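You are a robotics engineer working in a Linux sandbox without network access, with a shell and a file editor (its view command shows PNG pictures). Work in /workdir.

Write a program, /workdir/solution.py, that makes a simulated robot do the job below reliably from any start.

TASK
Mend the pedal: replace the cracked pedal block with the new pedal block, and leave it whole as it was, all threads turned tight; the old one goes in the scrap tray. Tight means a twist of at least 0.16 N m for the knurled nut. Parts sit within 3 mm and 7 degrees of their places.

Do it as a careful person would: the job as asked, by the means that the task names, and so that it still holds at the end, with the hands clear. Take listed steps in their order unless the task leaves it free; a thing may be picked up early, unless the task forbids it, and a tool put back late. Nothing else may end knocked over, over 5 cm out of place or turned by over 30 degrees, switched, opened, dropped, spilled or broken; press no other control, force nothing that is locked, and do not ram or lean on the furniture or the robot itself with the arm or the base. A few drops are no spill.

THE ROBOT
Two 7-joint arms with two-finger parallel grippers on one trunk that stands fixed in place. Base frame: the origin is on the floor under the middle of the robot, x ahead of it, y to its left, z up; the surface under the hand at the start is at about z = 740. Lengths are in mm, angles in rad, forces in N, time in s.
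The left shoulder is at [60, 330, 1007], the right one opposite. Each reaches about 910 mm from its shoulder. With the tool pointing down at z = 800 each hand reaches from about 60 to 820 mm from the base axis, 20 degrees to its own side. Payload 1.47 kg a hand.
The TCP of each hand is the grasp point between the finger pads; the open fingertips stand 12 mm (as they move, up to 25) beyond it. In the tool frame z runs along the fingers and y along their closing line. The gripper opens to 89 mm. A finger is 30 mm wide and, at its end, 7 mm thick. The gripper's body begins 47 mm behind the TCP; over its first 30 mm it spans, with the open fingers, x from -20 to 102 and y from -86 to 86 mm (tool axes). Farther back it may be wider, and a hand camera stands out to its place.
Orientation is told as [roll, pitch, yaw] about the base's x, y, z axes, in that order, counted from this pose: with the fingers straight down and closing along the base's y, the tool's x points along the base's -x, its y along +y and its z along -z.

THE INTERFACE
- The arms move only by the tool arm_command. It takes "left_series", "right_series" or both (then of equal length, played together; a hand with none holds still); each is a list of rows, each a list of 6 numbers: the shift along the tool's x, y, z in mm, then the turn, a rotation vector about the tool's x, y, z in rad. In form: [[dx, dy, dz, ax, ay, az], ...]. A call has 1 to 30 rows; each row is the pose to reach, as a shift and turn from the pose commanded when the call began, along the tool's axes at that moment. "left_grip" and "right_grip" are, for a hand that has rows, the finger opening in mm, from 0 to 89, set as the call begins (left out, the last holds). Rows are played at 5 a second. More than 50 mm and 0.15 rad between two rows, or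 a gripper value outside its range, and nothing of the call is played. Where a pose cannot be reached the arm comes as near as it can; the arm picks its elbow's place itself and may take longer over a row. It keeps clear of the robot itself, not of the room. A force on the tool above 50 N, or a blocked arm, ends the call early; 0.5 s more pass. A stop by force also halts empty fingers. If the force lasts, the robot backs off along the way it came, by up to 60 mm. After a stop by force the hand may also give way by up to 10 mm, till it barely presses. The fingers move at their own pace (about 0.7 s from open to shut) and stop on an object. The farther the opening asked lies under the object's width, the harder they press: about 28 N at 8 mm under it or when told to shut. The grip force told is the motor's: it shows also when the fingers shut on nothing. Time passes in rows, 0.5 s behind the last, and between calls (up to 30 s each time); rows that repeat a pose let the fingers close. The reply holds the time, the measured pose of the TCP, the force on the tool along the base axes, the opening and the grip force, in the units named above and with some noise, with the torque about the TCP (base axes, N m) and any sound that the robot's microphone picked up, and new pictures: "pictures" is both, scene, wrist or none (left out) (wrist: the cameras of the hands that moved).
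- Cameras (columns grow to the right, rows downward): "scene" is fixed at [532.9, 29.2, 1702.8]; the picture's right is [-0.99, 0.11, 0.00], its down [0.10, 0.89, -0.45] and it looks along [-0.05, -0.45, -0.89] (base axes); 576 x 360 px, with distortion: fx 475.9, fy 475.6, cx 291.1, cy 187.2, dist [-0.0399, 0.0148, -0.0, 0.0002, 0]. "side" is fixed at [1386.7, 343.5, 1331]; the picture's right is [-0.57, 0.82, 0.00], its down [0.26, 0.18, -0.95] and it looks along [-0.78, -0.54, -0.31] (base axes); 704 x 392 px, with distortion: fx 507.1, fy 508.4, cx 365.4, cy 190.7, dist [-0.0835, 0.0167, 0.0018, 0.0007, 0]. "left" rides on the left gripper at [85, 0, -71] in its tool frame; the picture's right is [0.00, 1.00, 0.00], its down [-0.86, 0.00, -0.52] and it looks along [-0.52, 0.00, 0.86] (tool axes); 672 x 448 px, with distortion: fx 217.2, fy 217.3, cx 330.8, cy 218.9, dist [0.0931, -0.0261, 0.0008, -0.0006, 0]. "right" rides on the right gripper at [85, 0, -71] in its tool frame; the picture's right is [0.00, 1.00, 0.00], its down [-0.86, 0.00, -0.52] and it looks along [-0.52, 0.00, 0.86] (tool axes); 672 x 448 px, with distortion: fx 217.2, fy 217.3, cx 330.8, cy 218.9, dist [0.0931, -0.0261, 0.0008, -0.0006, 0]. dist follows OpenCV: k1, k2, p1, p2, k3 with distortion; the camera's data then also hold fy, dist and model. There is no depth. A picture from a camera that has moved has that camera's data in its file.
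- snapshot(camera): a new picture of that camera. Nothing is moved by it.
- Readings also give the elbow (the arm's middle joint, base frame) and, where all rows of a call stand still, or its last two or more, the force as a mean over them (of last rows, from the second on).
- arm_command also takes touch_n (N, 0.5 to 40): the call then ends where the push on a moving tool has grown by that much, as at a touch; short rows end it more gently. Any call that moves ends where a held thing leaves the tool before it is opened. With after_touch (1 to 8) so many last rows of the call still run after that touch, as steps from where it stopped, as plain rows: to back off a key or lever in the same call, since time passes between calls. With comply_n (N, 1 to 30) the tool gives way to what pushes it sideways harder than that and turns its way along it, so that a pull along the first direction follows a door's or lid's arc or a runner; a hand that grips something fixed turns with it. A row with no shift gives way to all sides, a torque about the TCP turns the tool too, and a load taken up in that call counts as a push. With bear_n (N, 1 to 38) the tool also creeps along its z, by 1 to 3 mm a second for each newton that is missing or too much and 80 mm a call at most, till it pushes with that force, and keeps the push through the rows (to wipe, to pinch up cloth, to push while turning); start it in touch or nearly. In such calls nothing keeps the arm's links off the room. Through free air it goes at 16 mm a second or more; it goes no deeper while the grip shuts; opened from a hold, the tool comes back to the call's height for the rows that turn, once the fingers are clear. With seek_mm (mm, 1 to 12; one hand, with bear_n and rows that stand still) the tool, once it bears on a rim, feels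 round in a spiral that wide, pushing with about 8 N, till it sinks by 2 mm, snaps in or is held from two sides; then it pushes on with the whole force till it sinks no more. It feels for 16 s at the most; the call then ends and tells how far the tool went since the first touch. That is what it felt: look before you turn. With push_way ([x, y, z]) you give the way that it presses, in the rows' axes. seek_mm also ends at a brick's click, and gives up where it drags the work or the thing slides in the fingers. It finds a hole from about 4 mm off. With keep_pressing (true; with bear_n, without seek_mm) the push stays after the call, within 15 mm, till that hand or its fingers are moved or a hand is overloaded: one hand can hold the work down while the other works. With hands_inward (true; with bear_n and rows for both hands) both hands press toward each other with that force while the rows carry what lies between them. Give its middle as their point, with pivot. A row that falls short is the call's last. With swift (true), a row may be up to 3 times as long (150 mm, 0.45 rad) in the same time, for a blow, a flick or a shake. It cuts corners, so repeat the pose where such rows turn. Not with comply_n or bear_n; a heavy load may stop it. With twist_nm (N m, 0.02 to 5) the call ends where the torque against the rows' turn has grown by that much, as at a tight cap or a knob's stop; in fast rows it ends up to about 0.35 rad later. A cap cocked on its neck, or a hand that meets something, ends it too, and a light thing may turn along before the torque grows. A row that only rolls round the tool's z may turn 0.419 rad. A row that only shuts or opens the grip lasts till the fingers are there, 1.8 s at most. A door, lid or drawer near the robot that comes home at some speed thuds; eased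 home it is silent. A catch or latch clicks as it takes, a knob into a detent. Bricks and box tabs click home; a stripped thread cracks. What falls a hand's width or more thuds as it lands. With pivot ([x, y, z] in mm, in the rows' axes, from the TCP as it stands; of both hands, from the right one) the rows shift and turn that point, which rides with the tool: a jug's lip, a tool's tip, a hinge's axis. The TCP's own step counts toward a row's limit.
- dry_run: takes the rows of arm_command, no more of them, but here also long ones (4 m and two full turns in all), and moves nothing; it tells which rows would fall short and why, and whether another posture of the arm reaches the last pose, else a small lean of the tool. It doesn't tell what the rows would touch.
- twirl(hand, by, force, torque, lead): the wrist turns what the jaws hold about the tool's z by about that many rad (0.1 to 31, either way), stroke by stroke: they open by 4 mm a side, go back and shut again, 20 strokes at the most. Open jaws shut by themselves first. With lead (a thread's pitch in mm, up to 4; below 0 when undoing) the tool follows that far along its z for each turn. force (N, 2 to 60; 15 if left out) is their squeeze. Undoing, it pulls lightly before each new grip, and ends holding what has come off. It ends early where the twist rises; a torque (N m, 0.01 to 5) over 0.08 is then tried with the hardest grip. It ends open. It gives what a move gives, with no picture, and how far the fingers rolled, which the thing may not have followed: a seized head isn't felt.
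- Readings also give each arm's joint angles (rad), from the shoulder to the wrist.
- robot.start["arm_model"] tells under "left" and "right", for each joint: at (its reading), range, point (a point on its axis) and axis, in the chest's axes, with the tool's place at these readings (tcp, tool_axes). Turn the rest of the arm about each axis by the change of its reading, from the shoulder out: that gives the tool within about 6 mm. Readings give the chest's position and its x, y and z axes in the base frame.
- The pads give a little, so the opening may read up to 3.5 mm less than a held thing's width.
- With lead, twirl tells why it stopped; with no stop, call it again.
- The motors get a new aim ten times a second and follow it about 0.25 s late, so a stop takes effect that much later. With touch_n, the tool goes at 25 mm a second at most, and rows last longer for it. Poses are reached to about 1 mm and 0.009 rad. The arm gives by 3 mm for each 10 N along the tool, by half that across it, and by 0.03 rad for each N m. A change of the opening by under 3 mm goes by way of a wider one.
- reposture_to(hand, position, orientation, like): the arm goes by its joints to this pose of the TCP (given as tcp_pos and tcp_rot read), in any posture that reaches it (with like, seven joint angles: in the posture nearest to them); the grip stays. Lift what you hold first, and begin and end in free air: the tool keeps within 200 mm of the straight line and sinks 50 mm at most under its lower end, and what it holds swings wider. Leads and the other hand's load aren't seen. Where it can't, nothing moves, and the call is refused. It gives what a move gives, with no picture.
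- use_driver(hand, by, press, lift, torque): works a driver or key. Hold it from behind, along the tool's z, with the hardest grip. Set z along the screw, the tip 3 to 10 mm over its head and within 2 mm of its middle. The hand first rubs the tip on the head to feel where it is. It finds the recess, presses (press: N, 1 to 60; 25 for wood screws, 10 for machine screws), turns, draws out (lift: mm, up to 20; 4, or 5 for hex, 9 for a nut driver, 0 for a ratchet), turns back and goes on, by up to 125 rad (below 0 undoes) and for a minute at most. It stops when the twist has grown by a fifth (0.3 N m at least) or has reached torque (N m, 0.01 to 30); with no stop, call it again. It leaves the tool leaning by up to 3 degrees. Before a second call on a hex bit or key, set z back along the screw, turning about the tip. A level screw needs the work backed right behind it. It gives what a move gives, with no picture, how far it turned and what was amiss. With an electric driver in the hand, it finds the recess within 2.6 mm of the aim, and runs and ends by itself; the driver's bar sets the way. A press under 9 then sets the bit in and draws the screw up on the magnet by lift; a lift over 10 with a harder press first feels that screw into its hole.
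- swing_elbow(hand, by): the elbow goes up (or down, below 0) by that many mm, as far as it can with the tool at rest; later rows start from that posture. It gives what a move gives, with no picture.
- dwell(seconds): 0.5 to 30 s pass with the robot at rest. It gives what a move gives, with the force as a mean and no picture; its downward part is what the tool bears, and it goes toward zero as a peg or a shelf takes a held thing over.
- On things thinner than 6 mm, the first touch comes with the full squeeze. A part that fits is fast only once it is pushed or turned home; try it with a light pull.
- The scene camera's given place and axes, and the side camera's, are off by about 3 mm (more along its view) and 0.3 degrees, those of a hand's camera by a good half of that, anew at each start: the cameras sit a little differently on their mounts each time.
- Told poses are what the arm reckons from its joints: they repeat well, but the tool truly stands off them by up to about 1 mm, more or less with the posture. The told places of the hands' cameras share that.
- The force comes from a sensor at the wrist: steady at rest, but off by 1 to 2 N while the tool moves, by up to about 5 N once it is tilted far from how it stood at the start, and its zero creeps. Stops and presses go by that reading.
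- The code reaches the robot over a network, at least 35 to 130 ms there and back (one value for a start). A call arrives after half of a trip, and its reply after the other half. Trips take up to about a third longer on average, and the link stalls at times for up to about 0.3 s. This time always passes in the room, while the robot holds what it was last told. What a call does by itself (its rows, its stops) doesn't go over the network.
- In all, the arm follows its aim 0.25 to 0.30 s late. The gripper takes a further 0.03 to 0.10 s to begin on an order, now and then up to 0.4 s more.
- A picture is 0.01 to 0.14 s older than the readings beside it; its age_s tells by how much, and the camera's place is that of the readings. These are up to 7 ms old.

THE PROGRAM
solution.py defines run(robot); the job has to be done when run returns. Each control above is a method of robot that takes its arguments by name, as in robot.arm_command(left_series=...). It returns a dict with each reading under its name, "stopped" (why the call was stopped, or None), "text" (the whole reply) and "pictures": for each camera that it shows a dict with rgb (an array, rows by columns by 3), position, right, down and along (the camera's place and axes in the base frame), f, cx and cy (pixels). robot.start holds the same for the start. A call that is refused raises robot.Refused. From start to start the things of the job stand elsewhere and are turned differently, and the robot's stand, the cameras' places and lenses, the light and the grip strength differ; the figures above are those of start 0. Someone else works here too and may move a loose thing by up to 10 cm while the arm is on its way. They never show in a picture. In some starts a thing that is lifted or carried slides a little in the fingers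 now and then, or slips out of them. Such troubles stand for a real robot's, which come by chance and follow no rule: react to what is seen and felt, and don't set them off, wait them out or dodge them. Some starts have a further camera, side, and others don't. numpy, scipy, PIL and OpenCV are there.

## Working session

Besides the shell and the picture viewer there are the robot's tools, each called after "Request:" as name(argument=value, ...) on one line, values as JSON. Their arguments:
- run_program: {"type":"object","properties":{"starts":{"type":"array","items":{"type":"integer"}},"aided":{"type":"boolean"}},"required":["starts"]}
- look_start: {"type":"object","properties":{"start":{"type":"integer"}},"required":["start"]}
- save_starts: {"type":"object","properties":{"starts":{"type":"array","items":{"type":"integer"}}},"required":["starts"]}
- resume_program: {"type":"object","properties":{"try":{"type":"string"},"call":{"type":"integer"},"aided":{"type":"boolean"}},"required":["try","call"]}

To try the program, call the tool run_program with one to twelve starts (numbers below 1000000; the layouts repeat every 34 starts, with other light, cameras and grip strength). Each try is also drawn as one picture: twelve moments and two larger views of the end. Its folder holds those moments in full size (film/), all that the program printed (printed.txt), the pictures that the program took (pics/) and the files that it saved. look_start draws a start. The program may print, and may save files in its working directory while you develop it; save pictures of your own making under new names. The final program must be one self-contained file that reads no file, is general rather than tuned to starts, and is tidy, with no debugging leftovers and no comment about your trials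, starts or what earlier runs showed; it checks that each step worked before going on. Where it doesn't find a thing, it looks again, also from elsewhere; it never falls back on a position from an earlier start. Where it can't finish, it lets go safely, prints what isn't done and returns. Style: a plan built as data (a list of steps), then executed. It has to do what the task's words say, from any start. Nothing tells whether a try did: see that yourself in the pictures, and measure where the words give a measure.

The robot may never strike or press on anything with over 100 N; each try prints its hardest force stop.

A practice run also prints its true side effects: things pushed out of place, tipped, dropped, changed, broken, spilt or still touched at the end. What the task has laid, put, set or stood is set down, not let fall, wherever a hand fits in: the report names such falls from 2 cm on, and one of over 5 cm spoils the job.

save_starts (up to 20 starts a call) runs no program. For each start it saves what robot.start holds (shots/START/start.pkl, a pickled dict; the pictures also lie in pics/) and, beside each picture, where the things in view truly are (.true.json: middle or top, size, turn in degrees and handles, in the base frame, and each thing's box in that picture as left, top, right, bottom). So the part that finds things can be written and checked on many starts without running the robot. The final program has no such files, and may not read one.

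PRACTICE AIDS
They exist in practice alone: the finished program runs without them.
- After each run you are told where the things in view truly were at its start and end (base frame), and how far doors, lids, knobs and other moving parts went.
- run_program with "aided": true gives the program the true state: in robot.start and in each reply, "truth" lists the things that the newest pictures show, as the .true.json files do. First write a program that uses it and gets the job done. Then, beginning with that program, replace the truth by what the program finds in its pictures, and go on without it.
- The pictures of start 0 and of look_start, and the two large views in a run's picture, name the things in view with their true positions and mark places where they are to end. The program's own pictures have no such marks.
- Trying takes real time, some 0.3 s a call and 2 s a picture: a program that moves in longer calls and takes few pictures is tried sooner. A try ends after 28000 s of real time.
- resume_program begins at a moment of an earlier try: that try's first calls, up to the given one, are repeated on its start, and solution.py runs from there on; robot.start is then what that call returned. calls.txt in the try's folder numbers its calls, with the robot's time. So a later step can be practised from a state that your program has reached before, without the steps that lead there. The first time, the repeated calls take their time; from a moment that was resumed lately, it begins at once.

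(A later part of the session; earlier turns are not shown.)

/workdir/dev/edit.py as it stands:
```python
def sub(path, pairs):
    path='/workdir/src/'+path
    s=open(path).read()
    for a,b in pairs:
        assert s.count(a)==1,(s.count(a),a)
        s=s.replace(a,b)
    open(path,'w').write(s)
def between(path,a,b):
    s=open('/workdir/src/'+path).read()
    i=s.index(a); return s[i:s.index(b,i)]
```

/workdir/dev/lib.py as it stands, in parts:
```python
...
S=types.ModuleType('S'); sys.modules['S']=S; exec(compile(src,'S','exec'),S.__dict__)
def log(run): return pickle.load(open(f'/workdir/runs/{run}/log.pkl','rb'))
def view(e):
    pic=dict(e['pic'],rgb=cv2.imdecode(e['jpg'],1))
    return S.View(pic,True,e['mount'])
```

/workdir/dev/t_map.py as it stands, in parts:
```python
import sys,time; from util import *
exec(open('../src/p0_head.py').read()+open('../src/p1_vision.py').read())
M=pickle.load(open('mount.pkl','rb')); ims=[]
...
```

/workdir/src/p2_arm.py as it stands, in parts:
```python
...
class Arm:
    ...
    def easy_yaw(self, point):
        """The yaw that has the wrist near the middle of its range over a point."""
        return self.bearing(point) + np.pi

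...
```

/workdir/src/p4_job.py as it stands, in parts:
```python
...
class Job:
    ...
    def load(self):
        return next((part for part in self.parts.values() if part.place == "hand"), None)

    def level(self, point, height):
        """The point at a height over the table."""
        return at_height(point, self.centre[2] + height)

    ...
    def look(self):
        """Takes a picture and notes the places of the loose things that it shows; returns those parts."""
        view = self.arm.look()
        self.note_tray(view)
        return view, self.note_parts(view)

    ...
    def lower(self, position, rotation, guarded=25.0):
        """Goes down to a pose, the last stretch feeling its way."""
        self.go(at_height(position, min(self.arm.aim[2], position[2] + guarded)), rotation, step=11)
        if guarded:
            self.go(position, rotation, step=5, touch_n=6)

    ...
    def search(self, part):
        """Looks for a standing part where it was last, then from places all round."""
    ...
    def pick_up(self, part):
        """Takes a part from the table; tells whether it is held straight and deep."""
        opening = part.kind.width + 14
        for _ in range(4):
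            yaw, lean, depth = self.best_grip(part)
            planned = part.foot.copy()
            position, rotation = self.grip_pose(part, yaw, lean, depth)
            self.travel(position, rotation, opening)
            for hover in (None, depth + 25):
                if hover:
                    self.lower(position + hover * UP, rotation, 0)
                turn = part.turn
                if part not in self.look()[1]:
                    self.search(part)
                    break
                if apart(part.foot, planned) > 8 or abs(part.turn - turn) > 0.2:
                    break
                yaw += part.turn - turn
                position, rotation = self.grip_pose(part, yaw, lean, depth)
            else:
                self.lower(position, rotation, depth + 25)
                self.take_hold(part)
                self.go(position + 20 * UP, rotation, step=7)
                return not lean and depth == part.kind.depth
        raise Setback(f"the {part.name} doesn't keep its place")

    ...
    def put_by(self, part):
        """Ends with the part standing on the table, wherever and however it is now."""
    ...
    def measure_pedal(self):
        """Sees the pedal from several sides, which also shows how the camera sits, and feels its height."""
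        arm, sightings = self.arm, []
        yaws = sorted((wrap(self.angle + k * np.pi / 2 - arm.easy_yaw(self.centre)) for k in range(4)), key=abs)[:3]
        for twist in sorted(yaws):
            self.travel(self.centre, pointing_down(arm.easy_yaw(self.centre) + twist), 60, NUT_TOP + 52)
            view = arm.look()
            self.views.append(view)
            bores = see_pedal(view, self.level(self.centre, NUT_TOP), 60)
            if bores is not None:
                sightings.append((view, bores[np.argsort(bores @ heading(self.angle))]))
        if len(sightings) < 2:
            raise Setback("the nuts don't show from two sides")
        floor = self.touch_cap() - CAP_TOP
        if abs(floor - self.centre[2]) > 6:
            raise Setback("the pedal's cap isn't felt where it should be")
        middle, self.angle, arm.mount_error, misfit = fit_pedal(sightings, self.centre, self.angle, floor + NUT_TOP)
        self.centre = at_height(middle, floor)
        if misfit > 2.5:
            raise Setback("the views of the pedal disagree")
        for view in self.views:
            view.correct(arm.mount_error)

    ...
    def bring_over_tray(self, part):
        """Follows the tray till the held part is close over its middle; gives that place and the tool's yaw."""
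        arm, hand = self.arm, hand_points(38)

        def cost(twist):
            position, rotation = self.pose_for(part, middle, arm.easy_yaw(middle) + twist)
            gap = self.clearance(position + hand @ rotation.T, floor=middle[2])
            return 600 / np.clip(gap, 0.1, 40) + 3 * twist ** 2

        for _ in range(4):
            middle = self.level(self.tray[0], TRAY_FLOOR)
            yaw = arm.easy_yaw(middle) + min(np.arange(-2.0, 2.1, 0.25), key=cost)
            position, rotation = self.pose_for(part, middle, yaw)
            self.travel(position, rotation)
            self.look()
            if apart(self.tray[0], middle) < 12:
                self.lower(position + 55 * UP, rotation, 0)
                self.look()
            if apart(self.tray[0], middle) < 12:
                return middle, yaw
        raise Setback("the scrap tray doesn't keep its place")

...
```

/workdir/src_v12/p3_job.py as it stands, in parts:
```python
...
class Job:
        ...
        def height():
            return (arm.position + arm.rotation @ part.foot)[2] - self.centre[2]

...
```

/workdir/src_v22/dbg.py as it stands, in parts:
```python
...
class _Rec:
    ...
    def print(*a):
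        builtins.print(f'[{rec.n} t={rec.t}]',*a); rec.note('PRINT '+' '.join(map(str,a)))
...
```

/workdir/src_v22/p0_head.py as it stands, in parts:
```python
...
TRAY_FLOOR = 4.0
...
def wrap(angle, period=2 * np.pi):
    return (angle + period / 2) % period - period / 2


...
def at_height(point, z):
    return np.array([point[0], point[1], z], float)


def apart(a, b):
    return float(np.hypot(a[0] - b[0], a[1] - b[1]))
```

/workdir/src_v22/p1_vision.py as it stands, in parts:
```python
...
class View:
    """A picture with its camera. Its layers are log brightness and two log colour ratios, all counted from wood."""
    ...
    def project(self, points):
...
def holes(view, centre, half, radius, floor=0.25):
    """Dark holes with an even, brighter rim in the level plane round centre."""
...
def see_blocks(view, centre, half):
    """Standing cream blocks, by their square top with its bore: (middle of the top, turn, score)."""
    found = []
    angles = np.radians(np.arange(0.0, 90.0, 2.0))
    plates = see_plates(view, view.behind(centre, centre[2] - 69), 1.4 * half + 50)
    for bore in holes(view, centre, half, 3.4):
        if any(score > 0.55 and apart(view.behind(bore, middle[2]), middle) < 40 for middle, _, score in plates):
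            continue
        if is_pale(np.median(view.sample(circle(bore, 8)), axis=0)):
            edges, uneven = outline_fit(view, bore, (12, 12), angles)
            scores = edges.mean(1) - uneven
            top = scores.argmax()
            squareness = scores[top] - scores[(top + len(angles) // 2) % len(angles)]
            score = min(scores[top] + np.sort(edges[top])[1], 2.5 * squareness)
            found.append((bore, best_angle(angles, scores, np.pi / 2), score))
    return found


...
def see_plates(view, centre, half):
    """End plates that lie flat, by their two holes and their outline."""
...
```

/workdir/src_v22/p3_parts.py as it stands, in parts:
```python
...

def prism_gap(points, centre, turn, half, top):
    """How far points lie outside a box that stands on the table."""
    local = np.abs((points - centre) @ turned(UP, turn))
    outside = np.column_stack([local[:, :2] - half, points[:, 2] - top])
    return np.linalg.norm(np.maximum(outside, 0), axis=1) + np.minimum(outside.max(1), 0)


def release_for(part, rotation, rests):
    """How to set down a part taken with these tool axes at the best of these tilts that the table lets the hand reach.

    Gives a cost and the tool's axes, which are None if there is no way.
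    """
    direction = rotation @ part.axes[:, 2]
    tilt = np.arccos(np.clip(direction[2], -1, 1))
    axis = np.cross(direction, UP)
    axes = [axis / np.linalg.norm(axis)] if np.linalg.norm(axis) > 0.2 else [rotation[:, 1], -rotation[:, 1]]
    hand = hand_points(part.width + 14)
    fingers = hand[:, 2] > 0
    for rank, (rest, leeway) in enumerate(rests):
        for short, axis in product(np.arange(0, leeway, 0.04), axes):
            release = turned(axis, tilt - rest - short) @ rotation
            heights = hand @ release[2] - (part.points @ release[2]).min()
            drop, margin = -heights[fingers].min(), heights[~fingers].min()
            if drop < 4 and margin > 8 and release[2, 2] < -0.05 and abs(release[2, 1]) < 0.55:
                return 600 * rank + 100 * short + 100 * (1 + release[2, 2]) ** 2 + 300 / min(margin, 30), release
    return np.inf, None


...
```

Request:
run_program(starts=[216,217,218,219,220,221,222,223,224,225,226,227])

```text
start 216: the program ran to its end; ended at 609 s after 283 calls; force stops 0; side effects: none; picture: runs/023_start216/film.png
truly, at the start (base frame, mm): pedal block middle [483.0, -390.0, 826.0], turned 180.0 degrees; pedal block middle [452.0, -449.0, 776.0], turned 94.0 degrees; pedal barrel middle [450.0, -390.0, 825.0], turned -180.0 degrees; pedal end plate middle [450.0, -390.0, 870.0], turned 180.0 degrees; knurled nut middle [483.0, -390.0, 874.0], turned -180.0 degrees; knurled nut middle [417.0, -390.0, 874.0], turned -180.0 degrees; cracked pedal block middle [417.0, -390.0, 826.0], turned 180.0 degrees; scrap tray top [271.0, -384.0, 744.0], turned -168.0 degrees; leaflet middle [481.0, -592.0, 873.0], turned -178.0 degrees; scrap tray middle [271.0, -384.0, 755.0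], turned -168.0 degrees
truly, at the end (base frame, mm): pedal block middle [484.0, -390.0, 826.0], turned -180.0 degrees; pedal block middle [417.0, -390.0, 826.0], turned -180.0 degrees; pedal barrel middle [450.0, -390.0, 825.0], turned -180.0 degrees; pedal end plate middle [450.0, -389.0, 870.0], turned -180.0 degrees; knurled nut middle [483.0, -390.0, 874.0], turned 175.0 degrees; knurled nut middle [417.0, -390.0, 874.0], turned 16.0 degrees; cracked pedal block middle [271.0, -381.0, 780.0], turned -151.0 degrees; scrap tray top [271.0, -384.0, 744.0], turned -168.0 degrees; leaflet middle [481.0, -592.0, 873.0], turned -178.0 degrees; scrap tray middle [271.0, -384.0, 755.0], turned -168.0 degrees
The pedal is mended, and the cracked block is in the scrap tray.

start 217: the program ran to its end; ended at 925 s after 453 calls; force stops 0; side effects: none; picture: runs/023_start217/film.png
truly, at the start (base frame, mm): pedal block middle [688.0, -5.0, 826.0], turned -135.0 degrees; pedal block middle [677.0, 98.0, 776.0], turned -11.0 degrees; pedal barrel middle [665.0, -28.0, 825.0], turned -135.0 degrees; pedal end plate middle [665.0, -28.0, 870.0], turned -135.0 degrees; knurled nut middle [688.0, -5.0, 874.0], turned -135.0 degrees; knurled nut middle [641.0, -52.0, 874.0], turned -135.0 degrees; cracked pedal block middle [641.0, -52.0, 826.0], turned -135.0 degrees; scrap tray top [539.0, -91.0, 744.0], turned -160.0 degrees; scrap tray middle [539.0, -91.0, 755.0], turned -160.0 degrees
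truly, at the end (base frame, mm): pedal block middle [688.0, -5.0, 826.0], turned -135.0 degrees; pedal block middle [641.0, -51.0, 826.0], turned 45.0 degrees; pedal barrel middle [665.0, -28.0, 825.0], turned -135.0 degrees; pedal end plate middle [664.0, -28.0, 870.0], turned -135.0 degrees; knurled nut middle [688.0, -5.0, 874.0], turned 91.0 degrees; knurled nut middle [641.0, -52.0, 874.0], turned 7.0 degrees; cracked pedal block middle [532.0, -94.0, 780.0], turned -125.0 degrees; scrap tray top [539.0, -91.0, 744.0], turned -160.0 degrees; leaflet middle [775.0, -159.0, 873.0], turned -138.0 degrees; scrap tray middle [539.0, -91.0, 755.0], turned -160.0 degrees
take off the first nut: the first nut has left the fingers
take off the end plate: the end plate has left the fingers
screw on the first nut: the first nut has left the fingers
The pedal is mended, and the cracked block is in the scrap tray.

start 218: the program ran to its end; ended at 626 s after 284 calls; force stops 0; side effects: none; picture: runs/023_start218/film.png
truly, at the start (base frame, mm): pedal block middle [653.0, 30.0, 826.0], turned -135.0 degrees; pedal block middle [783.0, 140.0, 776.0], turned 22.0 degrees; pedal barrel middle [629.0, 7.0, 825.0], turned -135.0 degrees; pedal end plate middle [629.0, 7.0, 870.0], turned -135.0 degrees; knurled nut middle [653.0, 30.0, 874.0], turned -135.0 degrees; knurled nut middle [606.0, -16.0, 874.0], turned -135.0 degrees; cracked pedal block middle [606.0, -16.0, 826.0], turned -135.0 degrees; scrap tray top [446.0, -29.0, 744.0], turned -158.0 degrees; scrap tray middle [446.0, -29.0, 755.0], turned -158.0 degrees
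truly, at the end (base frame, mm): pedal block middle [653.0, 30.0, 826.0], turned -135.0 degrees; pedal block middle [607.0, -16.0, 826.0], turned 45.0 degrees; pedal barrel middle [629.0, 7.0, 825.0], turned -135.0 degrees; pedal end plate middle [630.0, 7.0, 870.0], turned -135.0 degrees; knurled nut middle [653.0, 30.0, 874.0], turned 8.0 degrees; knurled nut middle [606.0, -16.0, 874.0], turned -4.0 degrees; cracked pedal block middle [449.0, -51.0, 780.0], turned 121.0 degrees; scrap tray top [446.0, -29.0, 744.0], turned -158.0 degrees; leaflet middle [741.0, -154.0, 873.0], turned -136.0 degrees; scrap tray middle [446.0, -29.0, 755.0], turned -158.0 degrees; saddle washer middle [803.0, 284.0, 758.0], turned -135.0 degrees
The pedal is mended, and the cracked block is in the scrap tray.

start 219: the program ran to its end; ended at 618 s after 301 calls; force stops 0; side effects: none; picture: runs/023_start219/film.png
truly, at the start (base frame, mm): pedal block middle [490.0, 583.0, 826.0], turned -90.0 degrees; pedal block middle [534.0, 686.0, 776.0], turned 33.0 degrees; pedal barrel middle [490.0, 550.0, 825.0], turned -90.0 degrees; pedal end plate middle [490.0, 550.0, 870.0], turned -90.0 degrees; knurled nut middle [490.0, 583.0, 874.0], turned -90.0 degrees; knurled nut middle [490.0, 517.0, 874.0], turned -90.0 degrees; cracked pedal block middle [490.0, 517.0, 826.0], turned -90.0 degrees; scrap tray top [386.0, 356.0, 744.0], turned -93.0 degrees; scrap tray middle [386.0, 356.0, 755.0], turned -93.0 degrees; leaflet middle [681.0, 513.0, 873.0], turned -94.0 degrees
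truly, at the end (base frame, mm): pedal block middle [490.0, 583.0, 826.0], turned -90.0 degrees; pedal block middle [491.0, 517.0, 826.0], turned 90.0 degrees; pedal barrel middle [490.0, 550.0, 825.0], turned -90.0 degrees; pedal end plate middle [490.0, 550.0, 870.0], turned -90.0 degrees; knurled nut middle [490.0, 583.0, 874.0], turned -137.0 degrees; knurled nut middle [490.0, 517.0, 874.0], turned -132.0 degrees; cracked pedal block middle [389.0, 348.0, 780.0], turned -177.0 degrees; scrap tray top [386.0, 356.0, 744.0], turned -93.0 degrees; leaflet middle [681.0, 513.0, 873.0], turned -94.0 degrees; scrap tray middle [386.0, 356.0, 755.0], turned -93.0 degrees
put on the end plate: the end plate has left the fingers
The pedal is mended, and the cracked block is in the scrap tray.

start 220: the program ran to its end; ended at 585 s after 261 calls; force stops 0; side effects: none; picture: runs/023_start220/film.png
truly, at the start (base frame, mm): pedal block middle [653.0, 101.0, 826.0], turned -135.0 degrees; pedal block middle [716.0, 216.0, 776.0], turned -136.0 degrees; pedal barrel middle [629.0, 78.0, 825.0], turned -135.0 degrees; pedal end plate middle [629.0, 78.0, 870.0], turned -135.0 degrees; knurled nut middle [653.0, 101.0, 874.0], turned -135.0 degrees; knurled nut middle [606.0, 54.0, 874.0], turned -135.0 degrees; cracked pedal block middle [606.0, 54.0, 826.0], turned -135.0 degrees; scrap tray top [501.0, -11.0, 744.0], turned -131.0 degrees; scrap tray middle [501.0, -11.0, 755.0], turned -131.0 degrees; leaflet middle [752.0, -59.0, 873.0], turned -140.0 degrees
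truly, at the end (base frame, mm): pedal block middle [653.0, 101.0, 826.0], turned -135.0 degrees; pedal block middle [607.0, 55.0, 826.0], turned -45.0 degrees; pedal barrel middle [629.0, 78.0, 825.0], turned -135.0 degrees; pedal end plate middle [630.0, 78.0, 870.0], turned -135.0 degrees; knurled nut middle [653.0, 101.0, 874.0], turned -7.0 degrees; knurled nut middle [606.0, 54.0, 874.0], turned -35.0 degrees; cracked pedal block middle [497.0, -18.0, 780.0], turned 141.0 degrees; scrap tray top [501.0, -11.0, 744.0], turned -131.0 degrees; leaflet middle [752.0, -59.0, 873.0], turned -140.0 degrees; scrap tray middle [501.0, -11.0, 755.0], turned -131.0 degrees
The pedal is mended, and the cracked block is in the scrap tray.

start 221: the program ran to its end; ended at 614 s after 265 calls; force stops 0; side effects: none; picture: runs/023_start221/film.png
truly, at the start (base frame, mm): pedal block middle [582.0, 101.0, 826.0], turned -135.0 degrees; pedal block middle [481.0, 237.0, 776.0], turned 79.0 degrees; pedal barrel middle [559.0, 78.0, 825.0], turned -135.0 degrees; pedal end plate middle [559.0, 78.0, 870.0], turned -135.0 degrees; knurled nut middle [582.0, 101.0, 874.0], turned -135.0 degrees; knurled nut middle [535.0, 54.0, 874.0], turned -135.0 degrees; cracked pedal block middle [535.0, 54.0, 826.0], turned -135.0 degrees; scrap tray top [449.0, -36.0, 744.0], turned -117.0 degrees; scrap tray middle [449.0, -36.0, 755.0], turned -117.0 degrees; leaflet middle [738.0, -36.0, 873.0], turned -135.0 degrees
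truly, at the end (base frame, mm): pedal block middle [582.0, 101.0, 826.0], turned -135.0 degrees; pedal block middle [535.0, 54.0, 826.0], turned 137.0 degrees; pedal barrel middle [559.0, 78.0, 825.0], turned -135.0 degrees; pedal end plate middle [558.0, 77.0, 870.0], turned -135.0 degrees; knurled nut middle [582.0, 101.0, 874.0], turned 46.0 degrees; knurled nut middle [535.0, 54.0, 874.0], turned 37.0 degrees; cracked pedal block middle [444.0, -35.0, 780.0], turned 65.0 degrees; scrap tray top [449.0, -36.0, 744.0], turned -117.0 degrees; leaflet middle [738.0, -36.0, 873.0], turned -135.0 degrees; scrap tray middle [449.0, -36.0, 755.0], turned -117.0 degrees; saddle washer middle [732.0, 354.0, 758.0], turned -135.0 degrees
The pedal is mended, and the cracked block is in the scrap tray.

start 222: the program ran to its end; ended at 601 s after 263 calls; force stops 0; side effects: none; picture: runs/023_start222/film.png
truly, at the start (base frame, mm): pedal block middle [617.0, 136.0, 826.0], turned -135.0 degrees; pedal block middle [484.0, 155.0, 776.0], turned -86.0 degrees; pedal barrel middle [594.0, 113.0, 825.0], turned -135.0 degrees; pedal end plate middle [594.0, 113.0, 870.0], turned -135.0 degrees; knurled nut middle [617.0, 136.0, 874.0], turned -135.0 degrees; knurled nut middle [571.0, 90.0, 874.0], turned -135.0 degrees; cracked pedal block middle [571.0, 90.0, 826.0], turned -135.0 degrees; scrap tray top [457.0, 2.0, 744.0], turned -127.0 degrees; scrap tray middle [457.0, 2.0, 755.0], turned -127.0 degrees
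truly, at the end (base frame, mm): pedal block middle [617.0, 136.0, 826.0], turned -135.0 degrees; pedal block middle [570.0, 90.0, 826.0], turned 45.0 degrees; pedal barrel middle [594.0, 113.0, 825.0], turned -135.0 degrees; pedal end plate middle [594.0, 113.0, 870.0], turned -135.0 degrees; knurled nut middle [617.0, 136.0, 874.0], turned 30.0 degrees; knurled nut middle [571.0, 90.0, 874.0], turned 43.0 degrees; cracked pedal block middle [435.0, 8.0, 780.0], turned 154.0 degrees; scrap tray top [457.0, 2.0, 744.0], turned -127.0 degrees; leaflet middle [748.0, 9.0, 873.0], turned -137.0 degrees; scrap tray middle [457.0, 2.0, 755.0], turned -127.0 degrees
The pedal is mended, and the cracked block is in the scrap tray.

start 223: the program ran to its end; ended at 451 s after 284 calls; force stops 0; side effects: none; picture: runs/023_start223/film.png
truly, at the start (base frame, mm): pedal block middle [653.0, 30.0, 826.0], turned -135.0 degrees; pedal block middle [615.0, 155.0, 776.0], turned -48.0 degrees; pedal barrel middle [629.0, 7.0, 825.0], turned -135.0 degrees; pedal end plate middle [629.0, 7.0, 870.0], turned -135.0 degrees; knurled nut middle [653.0, 30.0, 874.0], turned -135.0 degrees; knurled nut middle [606.0, -16.0, 874.0], turned -135.0 degrees; cracked pedal block middle [606.0, -16.0, 826.0], turned -135.0 degrees; scrap tray top [447.0, -37.0, 744.0], turned -110.0 degrees; scrap tray middle [447.0, -37.0, 755.0], turned -110.0 degrees
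truly, at the end (base frame, mm): pedal block middle [653.0, 30.0, 826.0], turned -135.0 degrees; pedal block middle [615.0, 155.0, 776.0], turned -48.0 degrees; pedal barrel middle [629.0, 7.0, 825.0], turned -135.0 degrees; pedal end plate middle [557.0, 126.0, 748.0], turned -55.0 degrees; knurled nut middle [521.0, 79.0, 749.0], turned -139.0 degrees; knurled nut middle [702.0, 139.0, 749.0], turned -60.0 degrees; cracked pedal block middle [432.0, -36.0, 780.0], turned 78.0 degrees; scrap tray top [447.0, -37.0, 744.0], turned -110.0 degrees; saddle wing nut middle [758.0, 328.0, 760.0], turned -45.0 degrees; scrap tray middle [447.0, -37.0, 755.0], turned -110.0 degrees; saddle washer middle [803.0, 284.0, 758.0], turned -135.0 degrees; leaflet middle [777.0, -86.0, 873.0], turned -138.0 degrees; rubber pad middle [847.0, 239.0, 755.0], turned -135.0 degrees; saddle wing nut middle [803.0, 373.0, 760.0], turned -45.0 degrees; saddle washer middle [848.0, 329.0, 758.0], turned -135.0 degrees; rubber pad middle [892.0, 284.0, 755.0], turned -135.0 degrees
put on the new block: the new block doesn't keep its place
put on the new block: the new block doesn't keep its place
put on the new block: the new block doesn't keep its place
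put on the new block: the new block doesn't keep its place
put on the new block: the new block doesn't keep its place
put on the new block: the new block doesn't keep its place
Not done: put on the new block; put on the end plate; screw on the second nut; screw on the first nut; tighten the first nut; tighten the second nut; check the pedal; lift the hand clear

start 224: the program ran to its end; ended at 582 s after 267 calls; force stops 0; side effects: none; picture: runs/023_start224/film.png
truly, at the start (base frame, mm): pedal block middle [582.0, 101.0, 826.0], turned -135.0 degrees; pedal block middle [485.0, 178.0, 776.0], turned 26.0 degrees; pedal barrel middle [559.0, 78.0, 825.0], turned -135.0 degrees; pedal end plate middle [559.0, 78.0, 870.0], turned -135.0 degrees; knurled nut middle [582.0, 101.0, 874.0], turned -135.0 degrees; knurled nut middle [535.0, 54.0, 874.0], turned -135.0 degrees; cracked pedal block middle [535.0, 54.0, 826.0], turned -135.0 degrees; scrap tray top [406.0, 61.0, 744.0], turned -164.0 degrees
truly, at the end (base frame, mm): pedal block middle [582.0, 101.0, 826.0], turned -135.0 degrees; pedal block middle [535.0, 55.0, 826.0], turned 45.0 degrees; pedal barrel middle [559.0, 78.0, 825.0], turned -135.0 degrees; pedal end plate middle [558.0, 78.0, 870.0], turned -135.0 degrees; knurled nut middle [582.0, 101.0, 874.0], turned 80.0 degrees; knurled nut middle [535.0, 54.0, 874.0], turned 65.0 degrees; cracked pedal block middle [403.0, 60.0, 780.0], turned -147.0 degrees; scrap tray top [406.0, 61.0, 744.0], turned -164.0 degrees; leaflet middle [686.0, -72.0, 873.0], turned -132.0 degrees; scrap tray middle [406.0, 61.0, 755.0], turned -164.0 degrees; saddle washer middle [732.0, 354.0, 758.0], turned -135.0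 degrees
The pedal is mended, and the cracked block is in the scrap tray.

start 225: the program ran to its end; ended at 609 s after 261 calls; force stops 0; side effects: none; picture: runs/023_start225/film.png
truly, at the start (base frame, mm): pedal block middle [653.0, 101.0, 826.0], turned -135.0 degrees; pedal block middle [592.0, 159.0, 776.0], turned 24.0 degrees; pedal barrel middle [629.0, 78.0, 825.0], turned -135.0 degrees; pedal end plate middle [629.0, 78.0, 870.0], turned -135.0 degrees; knurled nut middle [653.0, 101.0, 874.0], turned -135.0 degrees; knurled nut middle [606.0, 54.0, 874.0], turned -135.0 degrees; cracked pedal block middle [606.0, 54.0, 826.0], turned -135.0 degrees; scrap tray top [489.0, 16.0, 744.0], turned -150.0 degrees; scrap tray middle [489.0, 16.0, 755.0], turned -150.0 degrees
truly, at the end (base frame, mm): pedal block middle [653.0, 101.0, 826.0], turned -135.0 degrees; pedal block middle [606.0, 54.0, 826.0], turned -45.0 degrees; pedal barrel middle [629.0, 78.0, 825.0], turned -135.0 degrees; pedal end plate middle [629.0, 78.0, 870.0], turned -135.0 degrees; knurled nut middle [653.0, 101.0, 874.0], turned -3.0 degrees; knurled nut middle [606.0, 54.0, 874.0], turned -18.0 degrees; cracked pedal block middle [485.0, 17.0, 780.0], turned 116.0 degrees; scrap tray top [489.0, 16.0, 744.0], turned -150.0 degrees; leaflet middle [769.0, -28.0, 873.0], turned -138.0 degrees; scrap tray middle [489.0, 16.0, 755.0], turned -150.0 degrees
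The pedal is mended, and the cracked block is in the scrap tray.

start 226: the program ran to its end; ended at 1110 s after 513 calls; force stops 0; side effects: none; picture: runs/023_start226/film.png
truly, at the start (base frame, mm): pedal block middle [490.0, 583.0, 826.0], turned -90.0 degrees; pedal block middle [471.0, 659.0, 776.0], turned 36.0 degrees; pedal barrel middle [490.0, 550.0, 825.0], turned -90.0 degrees; pedal end plate middle [490.0, 550.0, 870.0], turned -90.0 degrees; knurled nut middle [490.0, 583.0, 874.0], turned -90.0 degrees; knurled nut middle [490.0, 517.0, 874.0], turned -90.0 degrees; cracked pedal block middle [490.0, 517.0, 826.0], turned -90.0 degrees; scrap tray top [387.0, 377.0, 744.0], turned -77.0 degrees; scrap tray middle [387.0, 377.0, 755.0], turned -77.0 degrees
truly, at the end (base frame, mm): pedal block middle [490.0, 583.0, 826.0], turned -90.0 degrees; pedal block middle [490.0, 517.0, 826.0], turned 0.0 degrees; pedal barrel middle [490.0, 550.0, 825.0], turned -90.0 degrees; pedal end plate middle [491.0, 550.0, 870.0], turned -90.0 degrees; knurled nut middle [490.0, 583.0, 874.0], turned -136.0 degrees; knurled nut middle [490.0, 517.0, 874.0], turned 172.0 degrees; cracked pedal block middle [407.0, 367.0, 780.0], turned -174.0 degrees; scrap tray top [387.0, 377.0, 744.0], turned -77.0 degrees; leaflet middle [652.0, 549.0, 873.0], turned -89.0 degrees; scrap tray middle [387.0, 377.0, 755.0], turned -77.0 degrees
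take off the second nut: the second nut has left the fingers
take off the second nut: the second nut has left the fingers
take off the second nut: the second nut has left the fingers
take off the second nut: the second nut has left the fingers
The pedal is mended, and the cracked block is in the scrap tray.

start 227: the program ran to its end; ended at 630 s after 291 calls; force stops 0; side effects: none; picture: runs/023_start227/film.png
truly, at the start (base frame, mm): pedal block middle [688.0, 66.0, 826.0], turned -135.0 degrees; pedal block middle [781.0, 79.0, 776.0], turned 104.0 degrees; pedal barrel middle [665.0, 42.0, 825.0], turned -135.0 degrees; pedal end plate middle [665.0, 42.0, 870.0], turned -135.0 degrees; knurled nut middle [688.0, 66.0, 874.0], turned -135.0 degrees; knurled nut middle [641.0, 19.0, 874.0], turned -135.0 degrees; cracked pedal block middle [641.0, 19.0, 826.0], turned -135.0 degrees; scrap tray top [596.0, 115.0, 744.0], turned 133.0 degrees; scrap tray middle [596.0, 115.0, 755.0], turned 133.0 degrees
truly, at the end (base frame, mm): pedal block middle [688.0, 66.0, 826.0], turned -135.0 degrees; pedal block middle [641.0, 19.0, 826.0], turned -135.0 degrees; pedal barrel middle [665.0, 42.0, 825.0], turned -135.0 degrees; pedal end plate middle [665.0, 42.0, 870.0], turned -135.0 degrees; knurled nut middle [688.0, 66.0, 874.0], turned 27.0 degrees; knurled nut middle [641.0, 19.0, 874.0], turned 0.0 degrees; cracked pedal block middle [597.0, 120.0, 780.0], turned -173.0 degrees; scrap tray top [596.0, 115.0, 744.0], turned 133.0 degrees; scrap tray middle [596.0, 115.0, 755.0], turned 133.0 degrees; leaflet middle [794.0, -113.0, 873.0], turned -134.0 degrees; saddle washer middle [838.0, 319.0, 758.0], turned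 -135.0 degrees
The pedal is mended, and the cracked block is in the scrap tray.
```

```bash
cd /workdir/runs/023_start223 && ls pics | grep png | tr '\n' ' ' | cut -c1-1500; echo; f=$(ls pics/*left.json | tail -1); cat $f | cut -c1-600; echo; cat ../../dev/lib.py | head -40
```

```text
000_left.png 000_right.png 000_scene.png 000_side.png 005_left.png 009_left.png 012_left.png 016_left.png 062_left.png 105_left.png 121_left.png 137_left.png 140_left.png 146_left.png 150_left.png 154_left.png 157_left.png 161_left.png 165_left.png 169_left.png 172_left.png 176_left.png 180_left.png 184_left.png 187_left.png 192_left.png 195_left.png 199_left.png 202_left.png 207_left.png 210_left.png 214_left.png 217_left.png 221_left.png 225_left.png 229_left.png 232_left.png 236_left.png 239_left.png 244_left.png 247_left.png 251_left.png 254_left.png 258_left.png 262_left.png 266_left.png 269_left.png 273_left.png 276_left.png 281_left.png 284_left.png 288_left.png 291_left.png 295_left.png 298_left.png 303_left.png 306_left.png 310_left.png 313_left.png 317_left.png 320_left.png 325_left.png 

{"position": [659.4, 142.0, 1032.6], "right": [-0.2943, -0.9557, -0.0003], "down": [-0.8191, 0.2521, 0.5153], "along": [-0.4924, 0.1518, -0.857], "f": 217.2, "cx": 330.8, "cy": 218.9, "fy": 217.3, "dist": [0.0931, -0.0261, 0.0008, -0.0006, 0], "model": "radial", "age_s": 0.117}

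import pickle,cv2,numpy as np,sys
sys.path.insert(0,'/workdir')
import importlib.util
import glob
src=''.join(open(f).read() for f in sorted(glob.glob('/workdir/src/p?_*.py')))
import types
S=types.ModuleType('S'); sys.modules['S']=S; exec(compile(src,'S','exec'),S.__dict__)
def log(run): return pickle.load(open(f'/workdir/runs/{run}/log.pkl','rb'))
def view(e):
    pic=dict(e['pic'],rgb=cv2.imdecode(e['jpg'],1))
    return S.View(pic,True,e['mount'])
```

```bash
cd /workdir && cat > dev/t_223.py <<'EOF'
from lib import *
import json
from PIL import Image
def V(run,n,side='left'):
    d=json.load(open(f'/workdir/runs/{run}/pics/{n:03d}_{side}.json')); d['rgb']=np.array(Image.open(f'/workdir/runs/{run}/pics/{n:03d}_{side}.png').convert('RGB'))
    return S.View(d,True)
if __name__=='__main__':
    tiles=[]
    for n in (5,9,12,16,62,105,121,137,140,146,150,154,157,161,165,169,172):
        v=V('023_start223',n)
        f=S.see_blocks(v,S.at_height(v.origin,812),300)
        print(n,v.origin.round(),[(p[:2].round(1).tolist(),round(np.degrees(t)),round(float(s),2)) for p,t,s in f])
        if n in (146,150,154,157,161,165):
            c=v.project(np.array([615,155,812.])).astype(int); im=cv2.copyMakeBorder(v.picture['rgb'],80,80,80,80,0)
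            tiles.append(cv2.resize(im[c[1]+20:c[1]+140,c[0]+20:c[0]+140],None,fx=3,fy=3,interpolation=cv2.INTER_CUBIC))
    Image.fromarray(np.vstack([np.hstack(tiles[:3]),np.hstack(tiles[3:])])).save('/tmp/v.png')
EOF
cd dev && python t_223.py
```

```text
5 [ 706.  -37. 1113.] [([827.4, 197.5], 62, 0.28), ([866.1, 236.1], 58, 0.16), ([637.5, 49.3], 82, 0.27), ([617.0, 153.3], 41, 1.07), ([673.0, -153.7], 37, 0.09), ([716.9, -113.4], 28, 0.27), ([705.4, -119.1], 36, 0.61), ([631.2, -191.6], 6, 0.15), ([659.0, -166.1], 87, 0.26), ([681.0, -147.0], 5, 0.17), ([640.9, 33.7], 38, 0.28), ([648.8, -169.6], 44, 0.42), ([636.6, -180.7], 43, 0.39)]
9 [ 570.  -54. 1006.] [([614.4, 153.2], 42, 0.47), ([712.6, -160.4], 3, 0.13), ([698.0, -174.1], 37, 0.08), ([753.0, -111.5], 57, 0.11), ([672.9, -195.3], 14, 0.37), ([762.6, -116.5], 24, 0.06), ([692.0, -161.3], 42, 0.24), ([720.6, -152.0], -1, 0.23), ([680.3, -189.2], 66, 0.15), ([750.7, -126.7], 2, 0.36), ([730.3, -124.2], 14, 0.17)]
12 [ 691.  -55. 1006.] [([815.1, 176.5], 70, 0.01), ([643.2, 26.5], -1, 0.12), ([633.4, -29.2], 84, -0.04), ([560.7, 224.7], 33, 0.19), ([434.4, -90.0], 50, -0.12), ([665.3, 3.4], 92, 0.09), ([607.0, 233.7], 54, 0.06), ([607.5, -5.9], 88, -0.09), ([421.2, 32.7], 22, 0.22), ([410.7, -180.8], 27, 0.03), ([602.3, 20.4], 0, -0.01), ([579.2, 240.7], 78, 0.15), ([415.8, 51.4], 44, 0.47), ([411.4, -110.5], 45, 0.01)]
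16 [ 691.   65. 1006.] [([617.6, 154.3], 42, 1.36), ([660.1, -216.1], 73, 0.12), ([722.4, -149.8], 18, 0.27), ([707.5, -174.9], 76, 0.14), ([694.6, -164.8], 47, 0.34), ([709.1, -151.4], 17, 0.3), ([593.2, -218.9], 71, 0.1), ([675.4, -201.7], 82, 0.32), ([726.0, -157.8], 15, 0.22), ([684.6, -194.2], 57, 0.32), ([693.2, -187.7], 73, 0.24), ([711.3, -160.1], 3, 0.25), ([633.5, -219.0], 37, 0.33), ([418.8, -56.1], 51, -0.04), ([720.7, -141.5], 39, 0.06), ([713.8, -168.8], 73, 0.2)]
62 [ 528.   -5. 1007.] [([614.5, 152.9], 42, 1.28), ([468.5, 137.8], 32, 0.26), ([780.5, 186.9], 42, -0.02), ([816.1, 222.6], 37, -0.11), ([592.8, 14.3], -4, 0.07), ([411.2, 36.8], 66, -0.06), ([574.9, 272.0], 74, 0.39), ([523.0, -29.2], 33, -0.17), ([521.0, -34.9], 17, -0.17), ([696.6, 39.4], 4, 0.02), ([527.5, -16.4], 47, -0.37), ([423.1, 255.9], 50, 0.18), ([431.7, 266.1], 37, 0.22), ([425.0, 269.8], 56, 0.2)]
105 [ 783.  113. 1007.] [([835.1, 212.0], 88, 0.05), ([567.6, 247.9], -2, 0.29), ([541.1, 255.9], 84, 0.08), ([500.7, 121.3], 1, 0.08)]
121 [ 628.  176. 1004.] [([617.3, 155.2], 42, 1.49), ([549.2, 281.9], 94, 0.3), ([558.7, 274.6], 88, 0.15), ([461.8, 132.5], 26, -0.0), ([492.8, 182.4], 86, -0.04), ([485.4, 90.5], 68, 0.08), ([620.4, 55.6], 0, 0.02), ([382.5, 159.0], 17, 0.27), ([439.8, 5.8], 15, 0.04)]
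137 [ 414. -119. 1040.] [([613.2, 151.4], 43, 1.09), ([372.0, 68.0], 7, 0.26), ([382.9, 60.0], 1, 0.06), ([622.2, 15.8], 86, 0.07), ([330.6, -140.3], 77, 0.14), ([306.5, -44.9], -1, -0.02), ([375.0, -69.6], 21, -0.3), ([280.1, -18.6], 88, 0.24), ([687.1, 38.3], 16, 0.34), ([340.9, -115.1], 25, 0.09), ([589.5, -26.9], 34, 0.07), ([282.9, -127.1], 78, 0.03)]
140 [ 415. -119.  938.] [([608.1, 7.0], -1, -0.04), ([382.0, -76.2], 3, -0.34), ([198.7, 144.9], 63, -0.0), ([624.3, 126.0], 45, -0.14), ([517.6, 19.2], 40, 0.51), ([347.5, 135.4], 38, 0.15), ([584.2, 95.8], 25, 0.15), ([502.5, 26.9], 2, -0.34), ([598.8, 105.6], 22, 0.62), ([577.5, -33.1], 59, 0.18), ([510.2, 46.7], 56, 0.32), ([498.1, 44.2], -5, 0.07)]
146 [ 414. -119. 1000.] [([378.3, 42.0], 15, 0.51), ([619.3, 14.2], 82, 0.03), ([342.8, -136.6], 15, -0.05), ([389.8, 154.9], 42, 0.43), ([550.8, 134.3], 61, 0.1), ([349.4, 149.8], 74, 0.08), ([300.6, -33.0], 46, 0.07), ([321.8, -56.2], 76, -0.04), ([356.4, -108.1], 46, 0.19), ([353.8, 174.8], 83, 0.24), ([375.0, 146.9], 58, 0.57), ([586.3, 113.3], 10, 0.03), ([585.5, 128.2], 22, 0.16), ([376.9, -71.0], 90, -0.42), ([371.9, 158.9], 36, 0.36), ([367.1, 133.1], 34, 0.27)]
150 [679. 211. 999.] [([591.8, 308.7], 17, 0.29), ([601.5, 301.7], 84, 0.12), ([630.4, 65.1], 18, 0.02), ([536.5, 211.0], 2, -0.01), ([423.6, 186.6], 37, 0.17), ([489.9, 219.3], 9, 0.09), ([434.0, 236.7], 13, -0.13)]
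154 [ 659.  140. 1034.] [([564.5, 266.3], 9, 0.2), ([617.2, 154.6], 42, 1.25), ([574.7, 258.5], 80, 0.06), ([695.0, 138.5], 22, 0.26), ([625.2, 45.8], 9, 0.1), ([500.6, 154.9], 64, 0.07), ([371.1, 305.4], 59, 0.26), ([651.5, -1.2], 69, 0.7), ([625.2, -34.4], 14, 0.38), ([585.5, -80.2], 91, -0.18), ([472.4, 163.6], 71, 0.39)]
157 [681. 212. 999.] [([593.9, 309.3], 14, 0.26), ([603.3, 302.0], 86, 0.15), ([538.3, 211.7], 88, -0.01), ([459.0, 94.0], 68, 0.0), ([631.1, 63.8], 7, 0.11), ([434.3, 189.6], 3, 0.16), ([415.5, 166.9], 11, 0.15)]
161 [ 660.  142. 1033.] [([616.9, 154.4], 42, 1.11), ([565.4, 267.7], 5, 0.25), ([576.2, 259.5], 75, 0.04), ([625.4, 45.4], 45, 0.06), ([695.4, 138.5], -1, 0.06), ([502.1, 156.3], 67, 0.04), ([645.5, 55.1], 68, 0.06), ([383.9, 327.3], 23, 0.12), ([382.3, 303.4], 43, 0.23), ([625.8, -34.7], 54, 0.27), ([651.0, -3.2], 70, 0.69), ([415.3, 112.9], 26, 0.09)]
165 [681. 211. 999.] [([593.6, 308.0], 15, 0.25), ([603.0, 301.0], 85, 0.13), ([538.1, 210.3], 5, -0.04), ([630.1, 63.4], 11, 0.07), ([426.7, 186.7], 61, 0.17), ([491.8, 218.8], 11, 0.04), ([456.4, 92.3], 77, -0.08)]
169 [ 660.  142. 1034.] [([617.3, 154.4], 42, 1.13), ([565.1, 267.8], 9, 0.21), ([575.6, 259.8], 80, 0.1), ([695.4, 138.7], 4, 0.13), ([625.4, 45.6], 40, 0.03), ([501.5, 156.6], 64, 0.04), ([646.2, 55.4], 67, 0.07), ([626.7, -34.1], 66, 0.2), ([387.9, 369.4], 8, 0.09), ([410.5, 317.4], 38, 0.12), ([478.6, 184.9], 83, 0.16), ([608.7, 17.8], 3, -0.04), ([584.6, -81.0], 94, -0.18), ([387.6, 302.8], 37, 0.1)]
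172 [ 681.  212. 1000.] [([602.9, 302.2], 85, 0.2), ([538.2, 211.6], 1, -0.01), ([630.3, 63.5], 13, 0.03), ([434.2, 203.7], 77, 0.52), ([414.8, 168.2], 38, 0.13), ([435.2, 237.2], 11, -0.12)]
```

View /tmp/v.png

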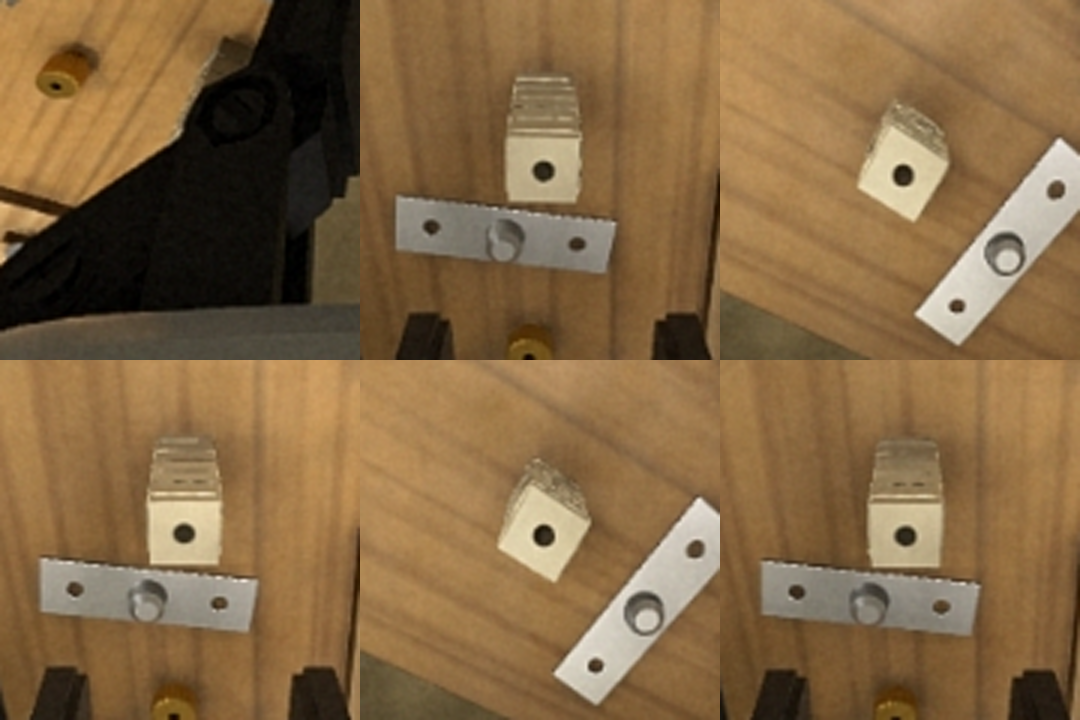

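```bash
cd /workdir && cp -r src src_v23 && cat > /tmp/e.py <<'EOF'
import sys; sys.path.insert(0,'dev')
from edit import sub, between
gap=between('p3_parts.py','def prism_gap','def release_for')
sub('p3_parts.py',[(gap,'')])
s=open('src/p0_head.py').read().rstrip('\n')+'\n\n\n'+gap.rstrip('\n')+'\n'
open('src/p0_head.py','w').write(s)
sub('p1_vision.py',[('''    plates = see_plates(view, view.behind(centre, centre[2] - 69), 1.4 * half + 50)
    for bore in holes(view, centre, half, 3.4):
        if any(score > 0.55 and apart(view.behind(bore, middle[2]), middle) < 40 for middle, _, score in plates):
            continue
''','''    plates = see_plates(view, view.behind(centre, centre[2] - 69), 1.4 * half + 50)
    for bore in holes(view, centre, half, 3.4):
        behind = view.behind(bore, centre[2] - 69)[None]
        if any(score > 0.55 and prism_gap(behind, *plate, (49, 14), np.inf)[0] < 2 for *plate, score in plates):
            continue
''')])
sub('p4_job.py',[('''        """Takes a part from the table; tells whether it is held straight and deep."""
        opening = part.kind.width + 14
''','''        """Takes a part from the table; tells whether it is held straight and deep.

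        A part that doesn't show on the way down, but does at the same place from elsewhere, is taken at that place.
        """
        opening, confirmed = part.kind.width + 14, False
'''),
('''                if part not in self.look()[1]:
                    self.search(part)
                    break
''','''                if part not in self.look()[1] and not confirmed:
                    part.place = "unseen"
                    self.put_by(part)
                    confirmed = apart(part.foot, planned) < 5
                    break
'''),
('''        for _ in range(4):
            middle = self.level(self.tray[0], TRAY_FLOOR)
''','''        for leeway in (12, 12, 18, 25):
            middle = self.level(self.tray[0], TRAY_FLOOR)
'''),
('''            if apart(self.tray[0], middle) < 12:
                self.lower(''','''            if apart(self.tray[0], middle) < leeway:
                self.lower('''),
('''            if apart(self.tray[0], middle) < 12:
                return''','''            if apart(self.tray[0], middle) < leeway:
                return'''),
('''        """Sees the pedal from several sides, which also shows how the camera sits, and feels its height."""
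        arm, sightings = self.arm, []
        yaws = sorted((wrap(self.angle + k * np.pi / 2 - arm.easy_yaw(self.centre)) for k in range(4)), key=abs)[:3]
        for twist in sorted(yaws):
''','''        """Sees the pedal from three sides, new ones each time, which shows how the camera sits; feels its height."""
        arm, sightings = self.arm, []
        first = self.angle + 0.15 * (len(self.views) - 1) - arm.easy_yaw(self.centre)
        for twist in sorted(sorted(wrap(first + np.arange(4) * np.pi / 2), key=abs)[:3]):
''')])
EOF
python /tmp/e.py && ./build.sh final && python dev/lint.py; cd dev && cat > t_blk.py <<'EOF'
from lib import *
import os,types
old=types.ModuleType('O'); sys.modules['O']=old
exec(''.join(open(f).read() for f in sorted(glob.glob('/workdir/src_v23/p?_*.py'))),old.__dict__)
n=0; stats={'old':[0,0,0],'new':[0,0,0]}
for r in sorted(glob.glob('/workdir/runs/01[0-8]*/log.pkl'))[::-1][:40]:
    run=r.split('/')[-2]
    for e in log(run):
        if not e['truth'] or e['centre'] is None or e['parts']['end plate'][0]!='table' or e['parts']['new block'][0] not in('table','unseen'): continue
        v=view(e); T=[t for t in e['truth'] if t['name']=='pedal block' and abs(t['centre'][2]-776)<2]; n+=1
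        for k,M in (('old',old),('new',S)):
            f=M.see_blocks(v,S.at_height(v.origin,812),300)
            hit=any(S.apart(p,t['centre'])<4 and s>0.39 for p,_,s in f for t in T)
            fp=[(p[:2].round(),round(s,2)) for p,_,s in f if s>0.7 and 4<S.apart(p,e['parts']['new block'][1])<130 and not any(S.apart(p,t['centre'])<4 for t in T)]
            stats[k][0]+=hit; stats[k][1]+=len(fp); stats[k][2]+=(not hit) and 'pick_up' in e['tag'] and bool(T) and S.apart(e['p'],T[0]['centre'])<20
            if fp: print(k,run,e['n'],e['tag'][-30:],fp)
print(n,stats)
EOF
time python t_blk.py; python t_223.py | grep -a '^150\|^157' | cut -c1-200
```

```text
1693 ../solution.py
unused in pedal_candidates score
old 018_start168 119 put_on.fetch.pick_up.look [(array([531.,  79.]), np.float64(0.75))]
new 018_start168 119 put_on.fetch.pick_up.look [(array([531.,  79.]), np.float64(0.75))]
old 017_start131 208 _fallen.find_fallen.look_round [(array([645., 158.]), np.float64(0.88))]
new 017_start131 208 _fallen.find_fallen.look_round [(array([645., 158.]), np.float64(0.88))]
old 017_start131 251 ck_up.search.hover_to_see.look [(array([648., 161.]), np.float64(1.18))]
new 017_start131 251 ck_up.search.hover_to_see.look [(array([648., 161.]), np.float64(1.18))]
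old 017_start124 525 put_on.fetch.pick_up.look [(array([411., 747.]), np.float64(1.12))]
new 017_start124 525 put_on.fetch.pick_up.look [(array([411., 747.]), np.float64(1.12))]
old 017_start120 415 _fallen.find_fallen.look_round [(array([542., 148.]), np.float64(0.86)), (array([507., 185.]), np.float64(0.85))]
new 017_start120 415 _fallen.find_fallen.look_round [(array([542., 148.]), np.float64(0.86)), (array([507., 185.]), np.float64(0.85))]
old 017_start120 430 _fallen.find_fallen.look_round [(array([546., 151.]), np.float64(0.75))]
new 017_start120 430 _fallen.find_fallen.look_round [(array([546., 151.]), np.float64(0.75))]
old 017_start120 455 _fallen.find_fallen.look_round [(array([545., 150.]), np.float64(0.96))]
new 017_start120 455 _fallen.find_fallen.look_round [(array([545., 150.]), np.float64(0.96))]
old 017_start120 465 _fallen.find_fallen.look_round [(array([512., 172.]), np.float64(0.91))]
new 017_start120 465 _fallen.find_fallen.look_round [(array([512., 172.]), np.float64(0.91))]
old 017_start120 468 _fallen.find_fallen.look_round [(array([546., 170.]), np.float64(0.98))]
new 017_start120 468 _fallen.find_fallen.look_round [(array([546., 170.]), np.float64(0.98))]
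old 017_start120 480 _fallen.find_fallen.look_round [(array([545., 151.]), np.float64(0.88))]
new 017_start120 480 _fallen.find_fallen.look_round [(array([545., 151.]), np.float64(0.88))]
old 017_start120 496 put_on.fetch.pick_up.take_hold [(array([551.,  85.]), np.float64(1.26))]
new 017_start120 496 put_on.fetch.pick_up.take_hold [(array([551.,  85.]), np.float64(1.26))]
old 017_start118 455 put_on.fetch.pick_up.look [(array([689., 244.]), np.float64(0.95))]
new 017_start118 455 put_on.fetch.pick_up.look [(array([689., 244.]), np.float64(0.95))]
old 017_start117 445 put_on.fetch.pick_up.look [(array([413., 551.]), np.float64(0.8))]
new 017_start117 445 put_on.fetch.pick_up.look [(array([413., 551.]), np.float64(0.8))]
old 015_start81 111 scrap.look [(array([676.,  94.]), np.float64(1.4))]
new 015_start81 111 scrap.look [(array([676.,  94.]), np.float64(1.4))]
408 {'old': [187, 15, 33], 'new': [188, 15, 33]}
150 [679. 211. 999.] [([618.0, 156.9], 42, 0.96), ([591.8, 308.7], 17, 0.29), ([601.5, 301.7], 84, 0.12), ([630.4, 65.1], 18, 0.02), ([536.5, 211.0], 2, -0.01), ([423.6, 186.6], 37, 0.17), ([489.9, 21
157 [681. 212. 999.] [([617.5, 156.2], 43, 0.91), ([593.9, 309.3], 14, 0.26), ([603.3, 302.0], 86, 0.15), ([538.3, 211.7], 88, -0.01), ([459.0, 94.0], 68, 0.0), ([631.1, 63.8], 7, 0.11), ([434.3, 189.
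real	7m58.747s
user	5m40.190s
sys	0m35.475s
```

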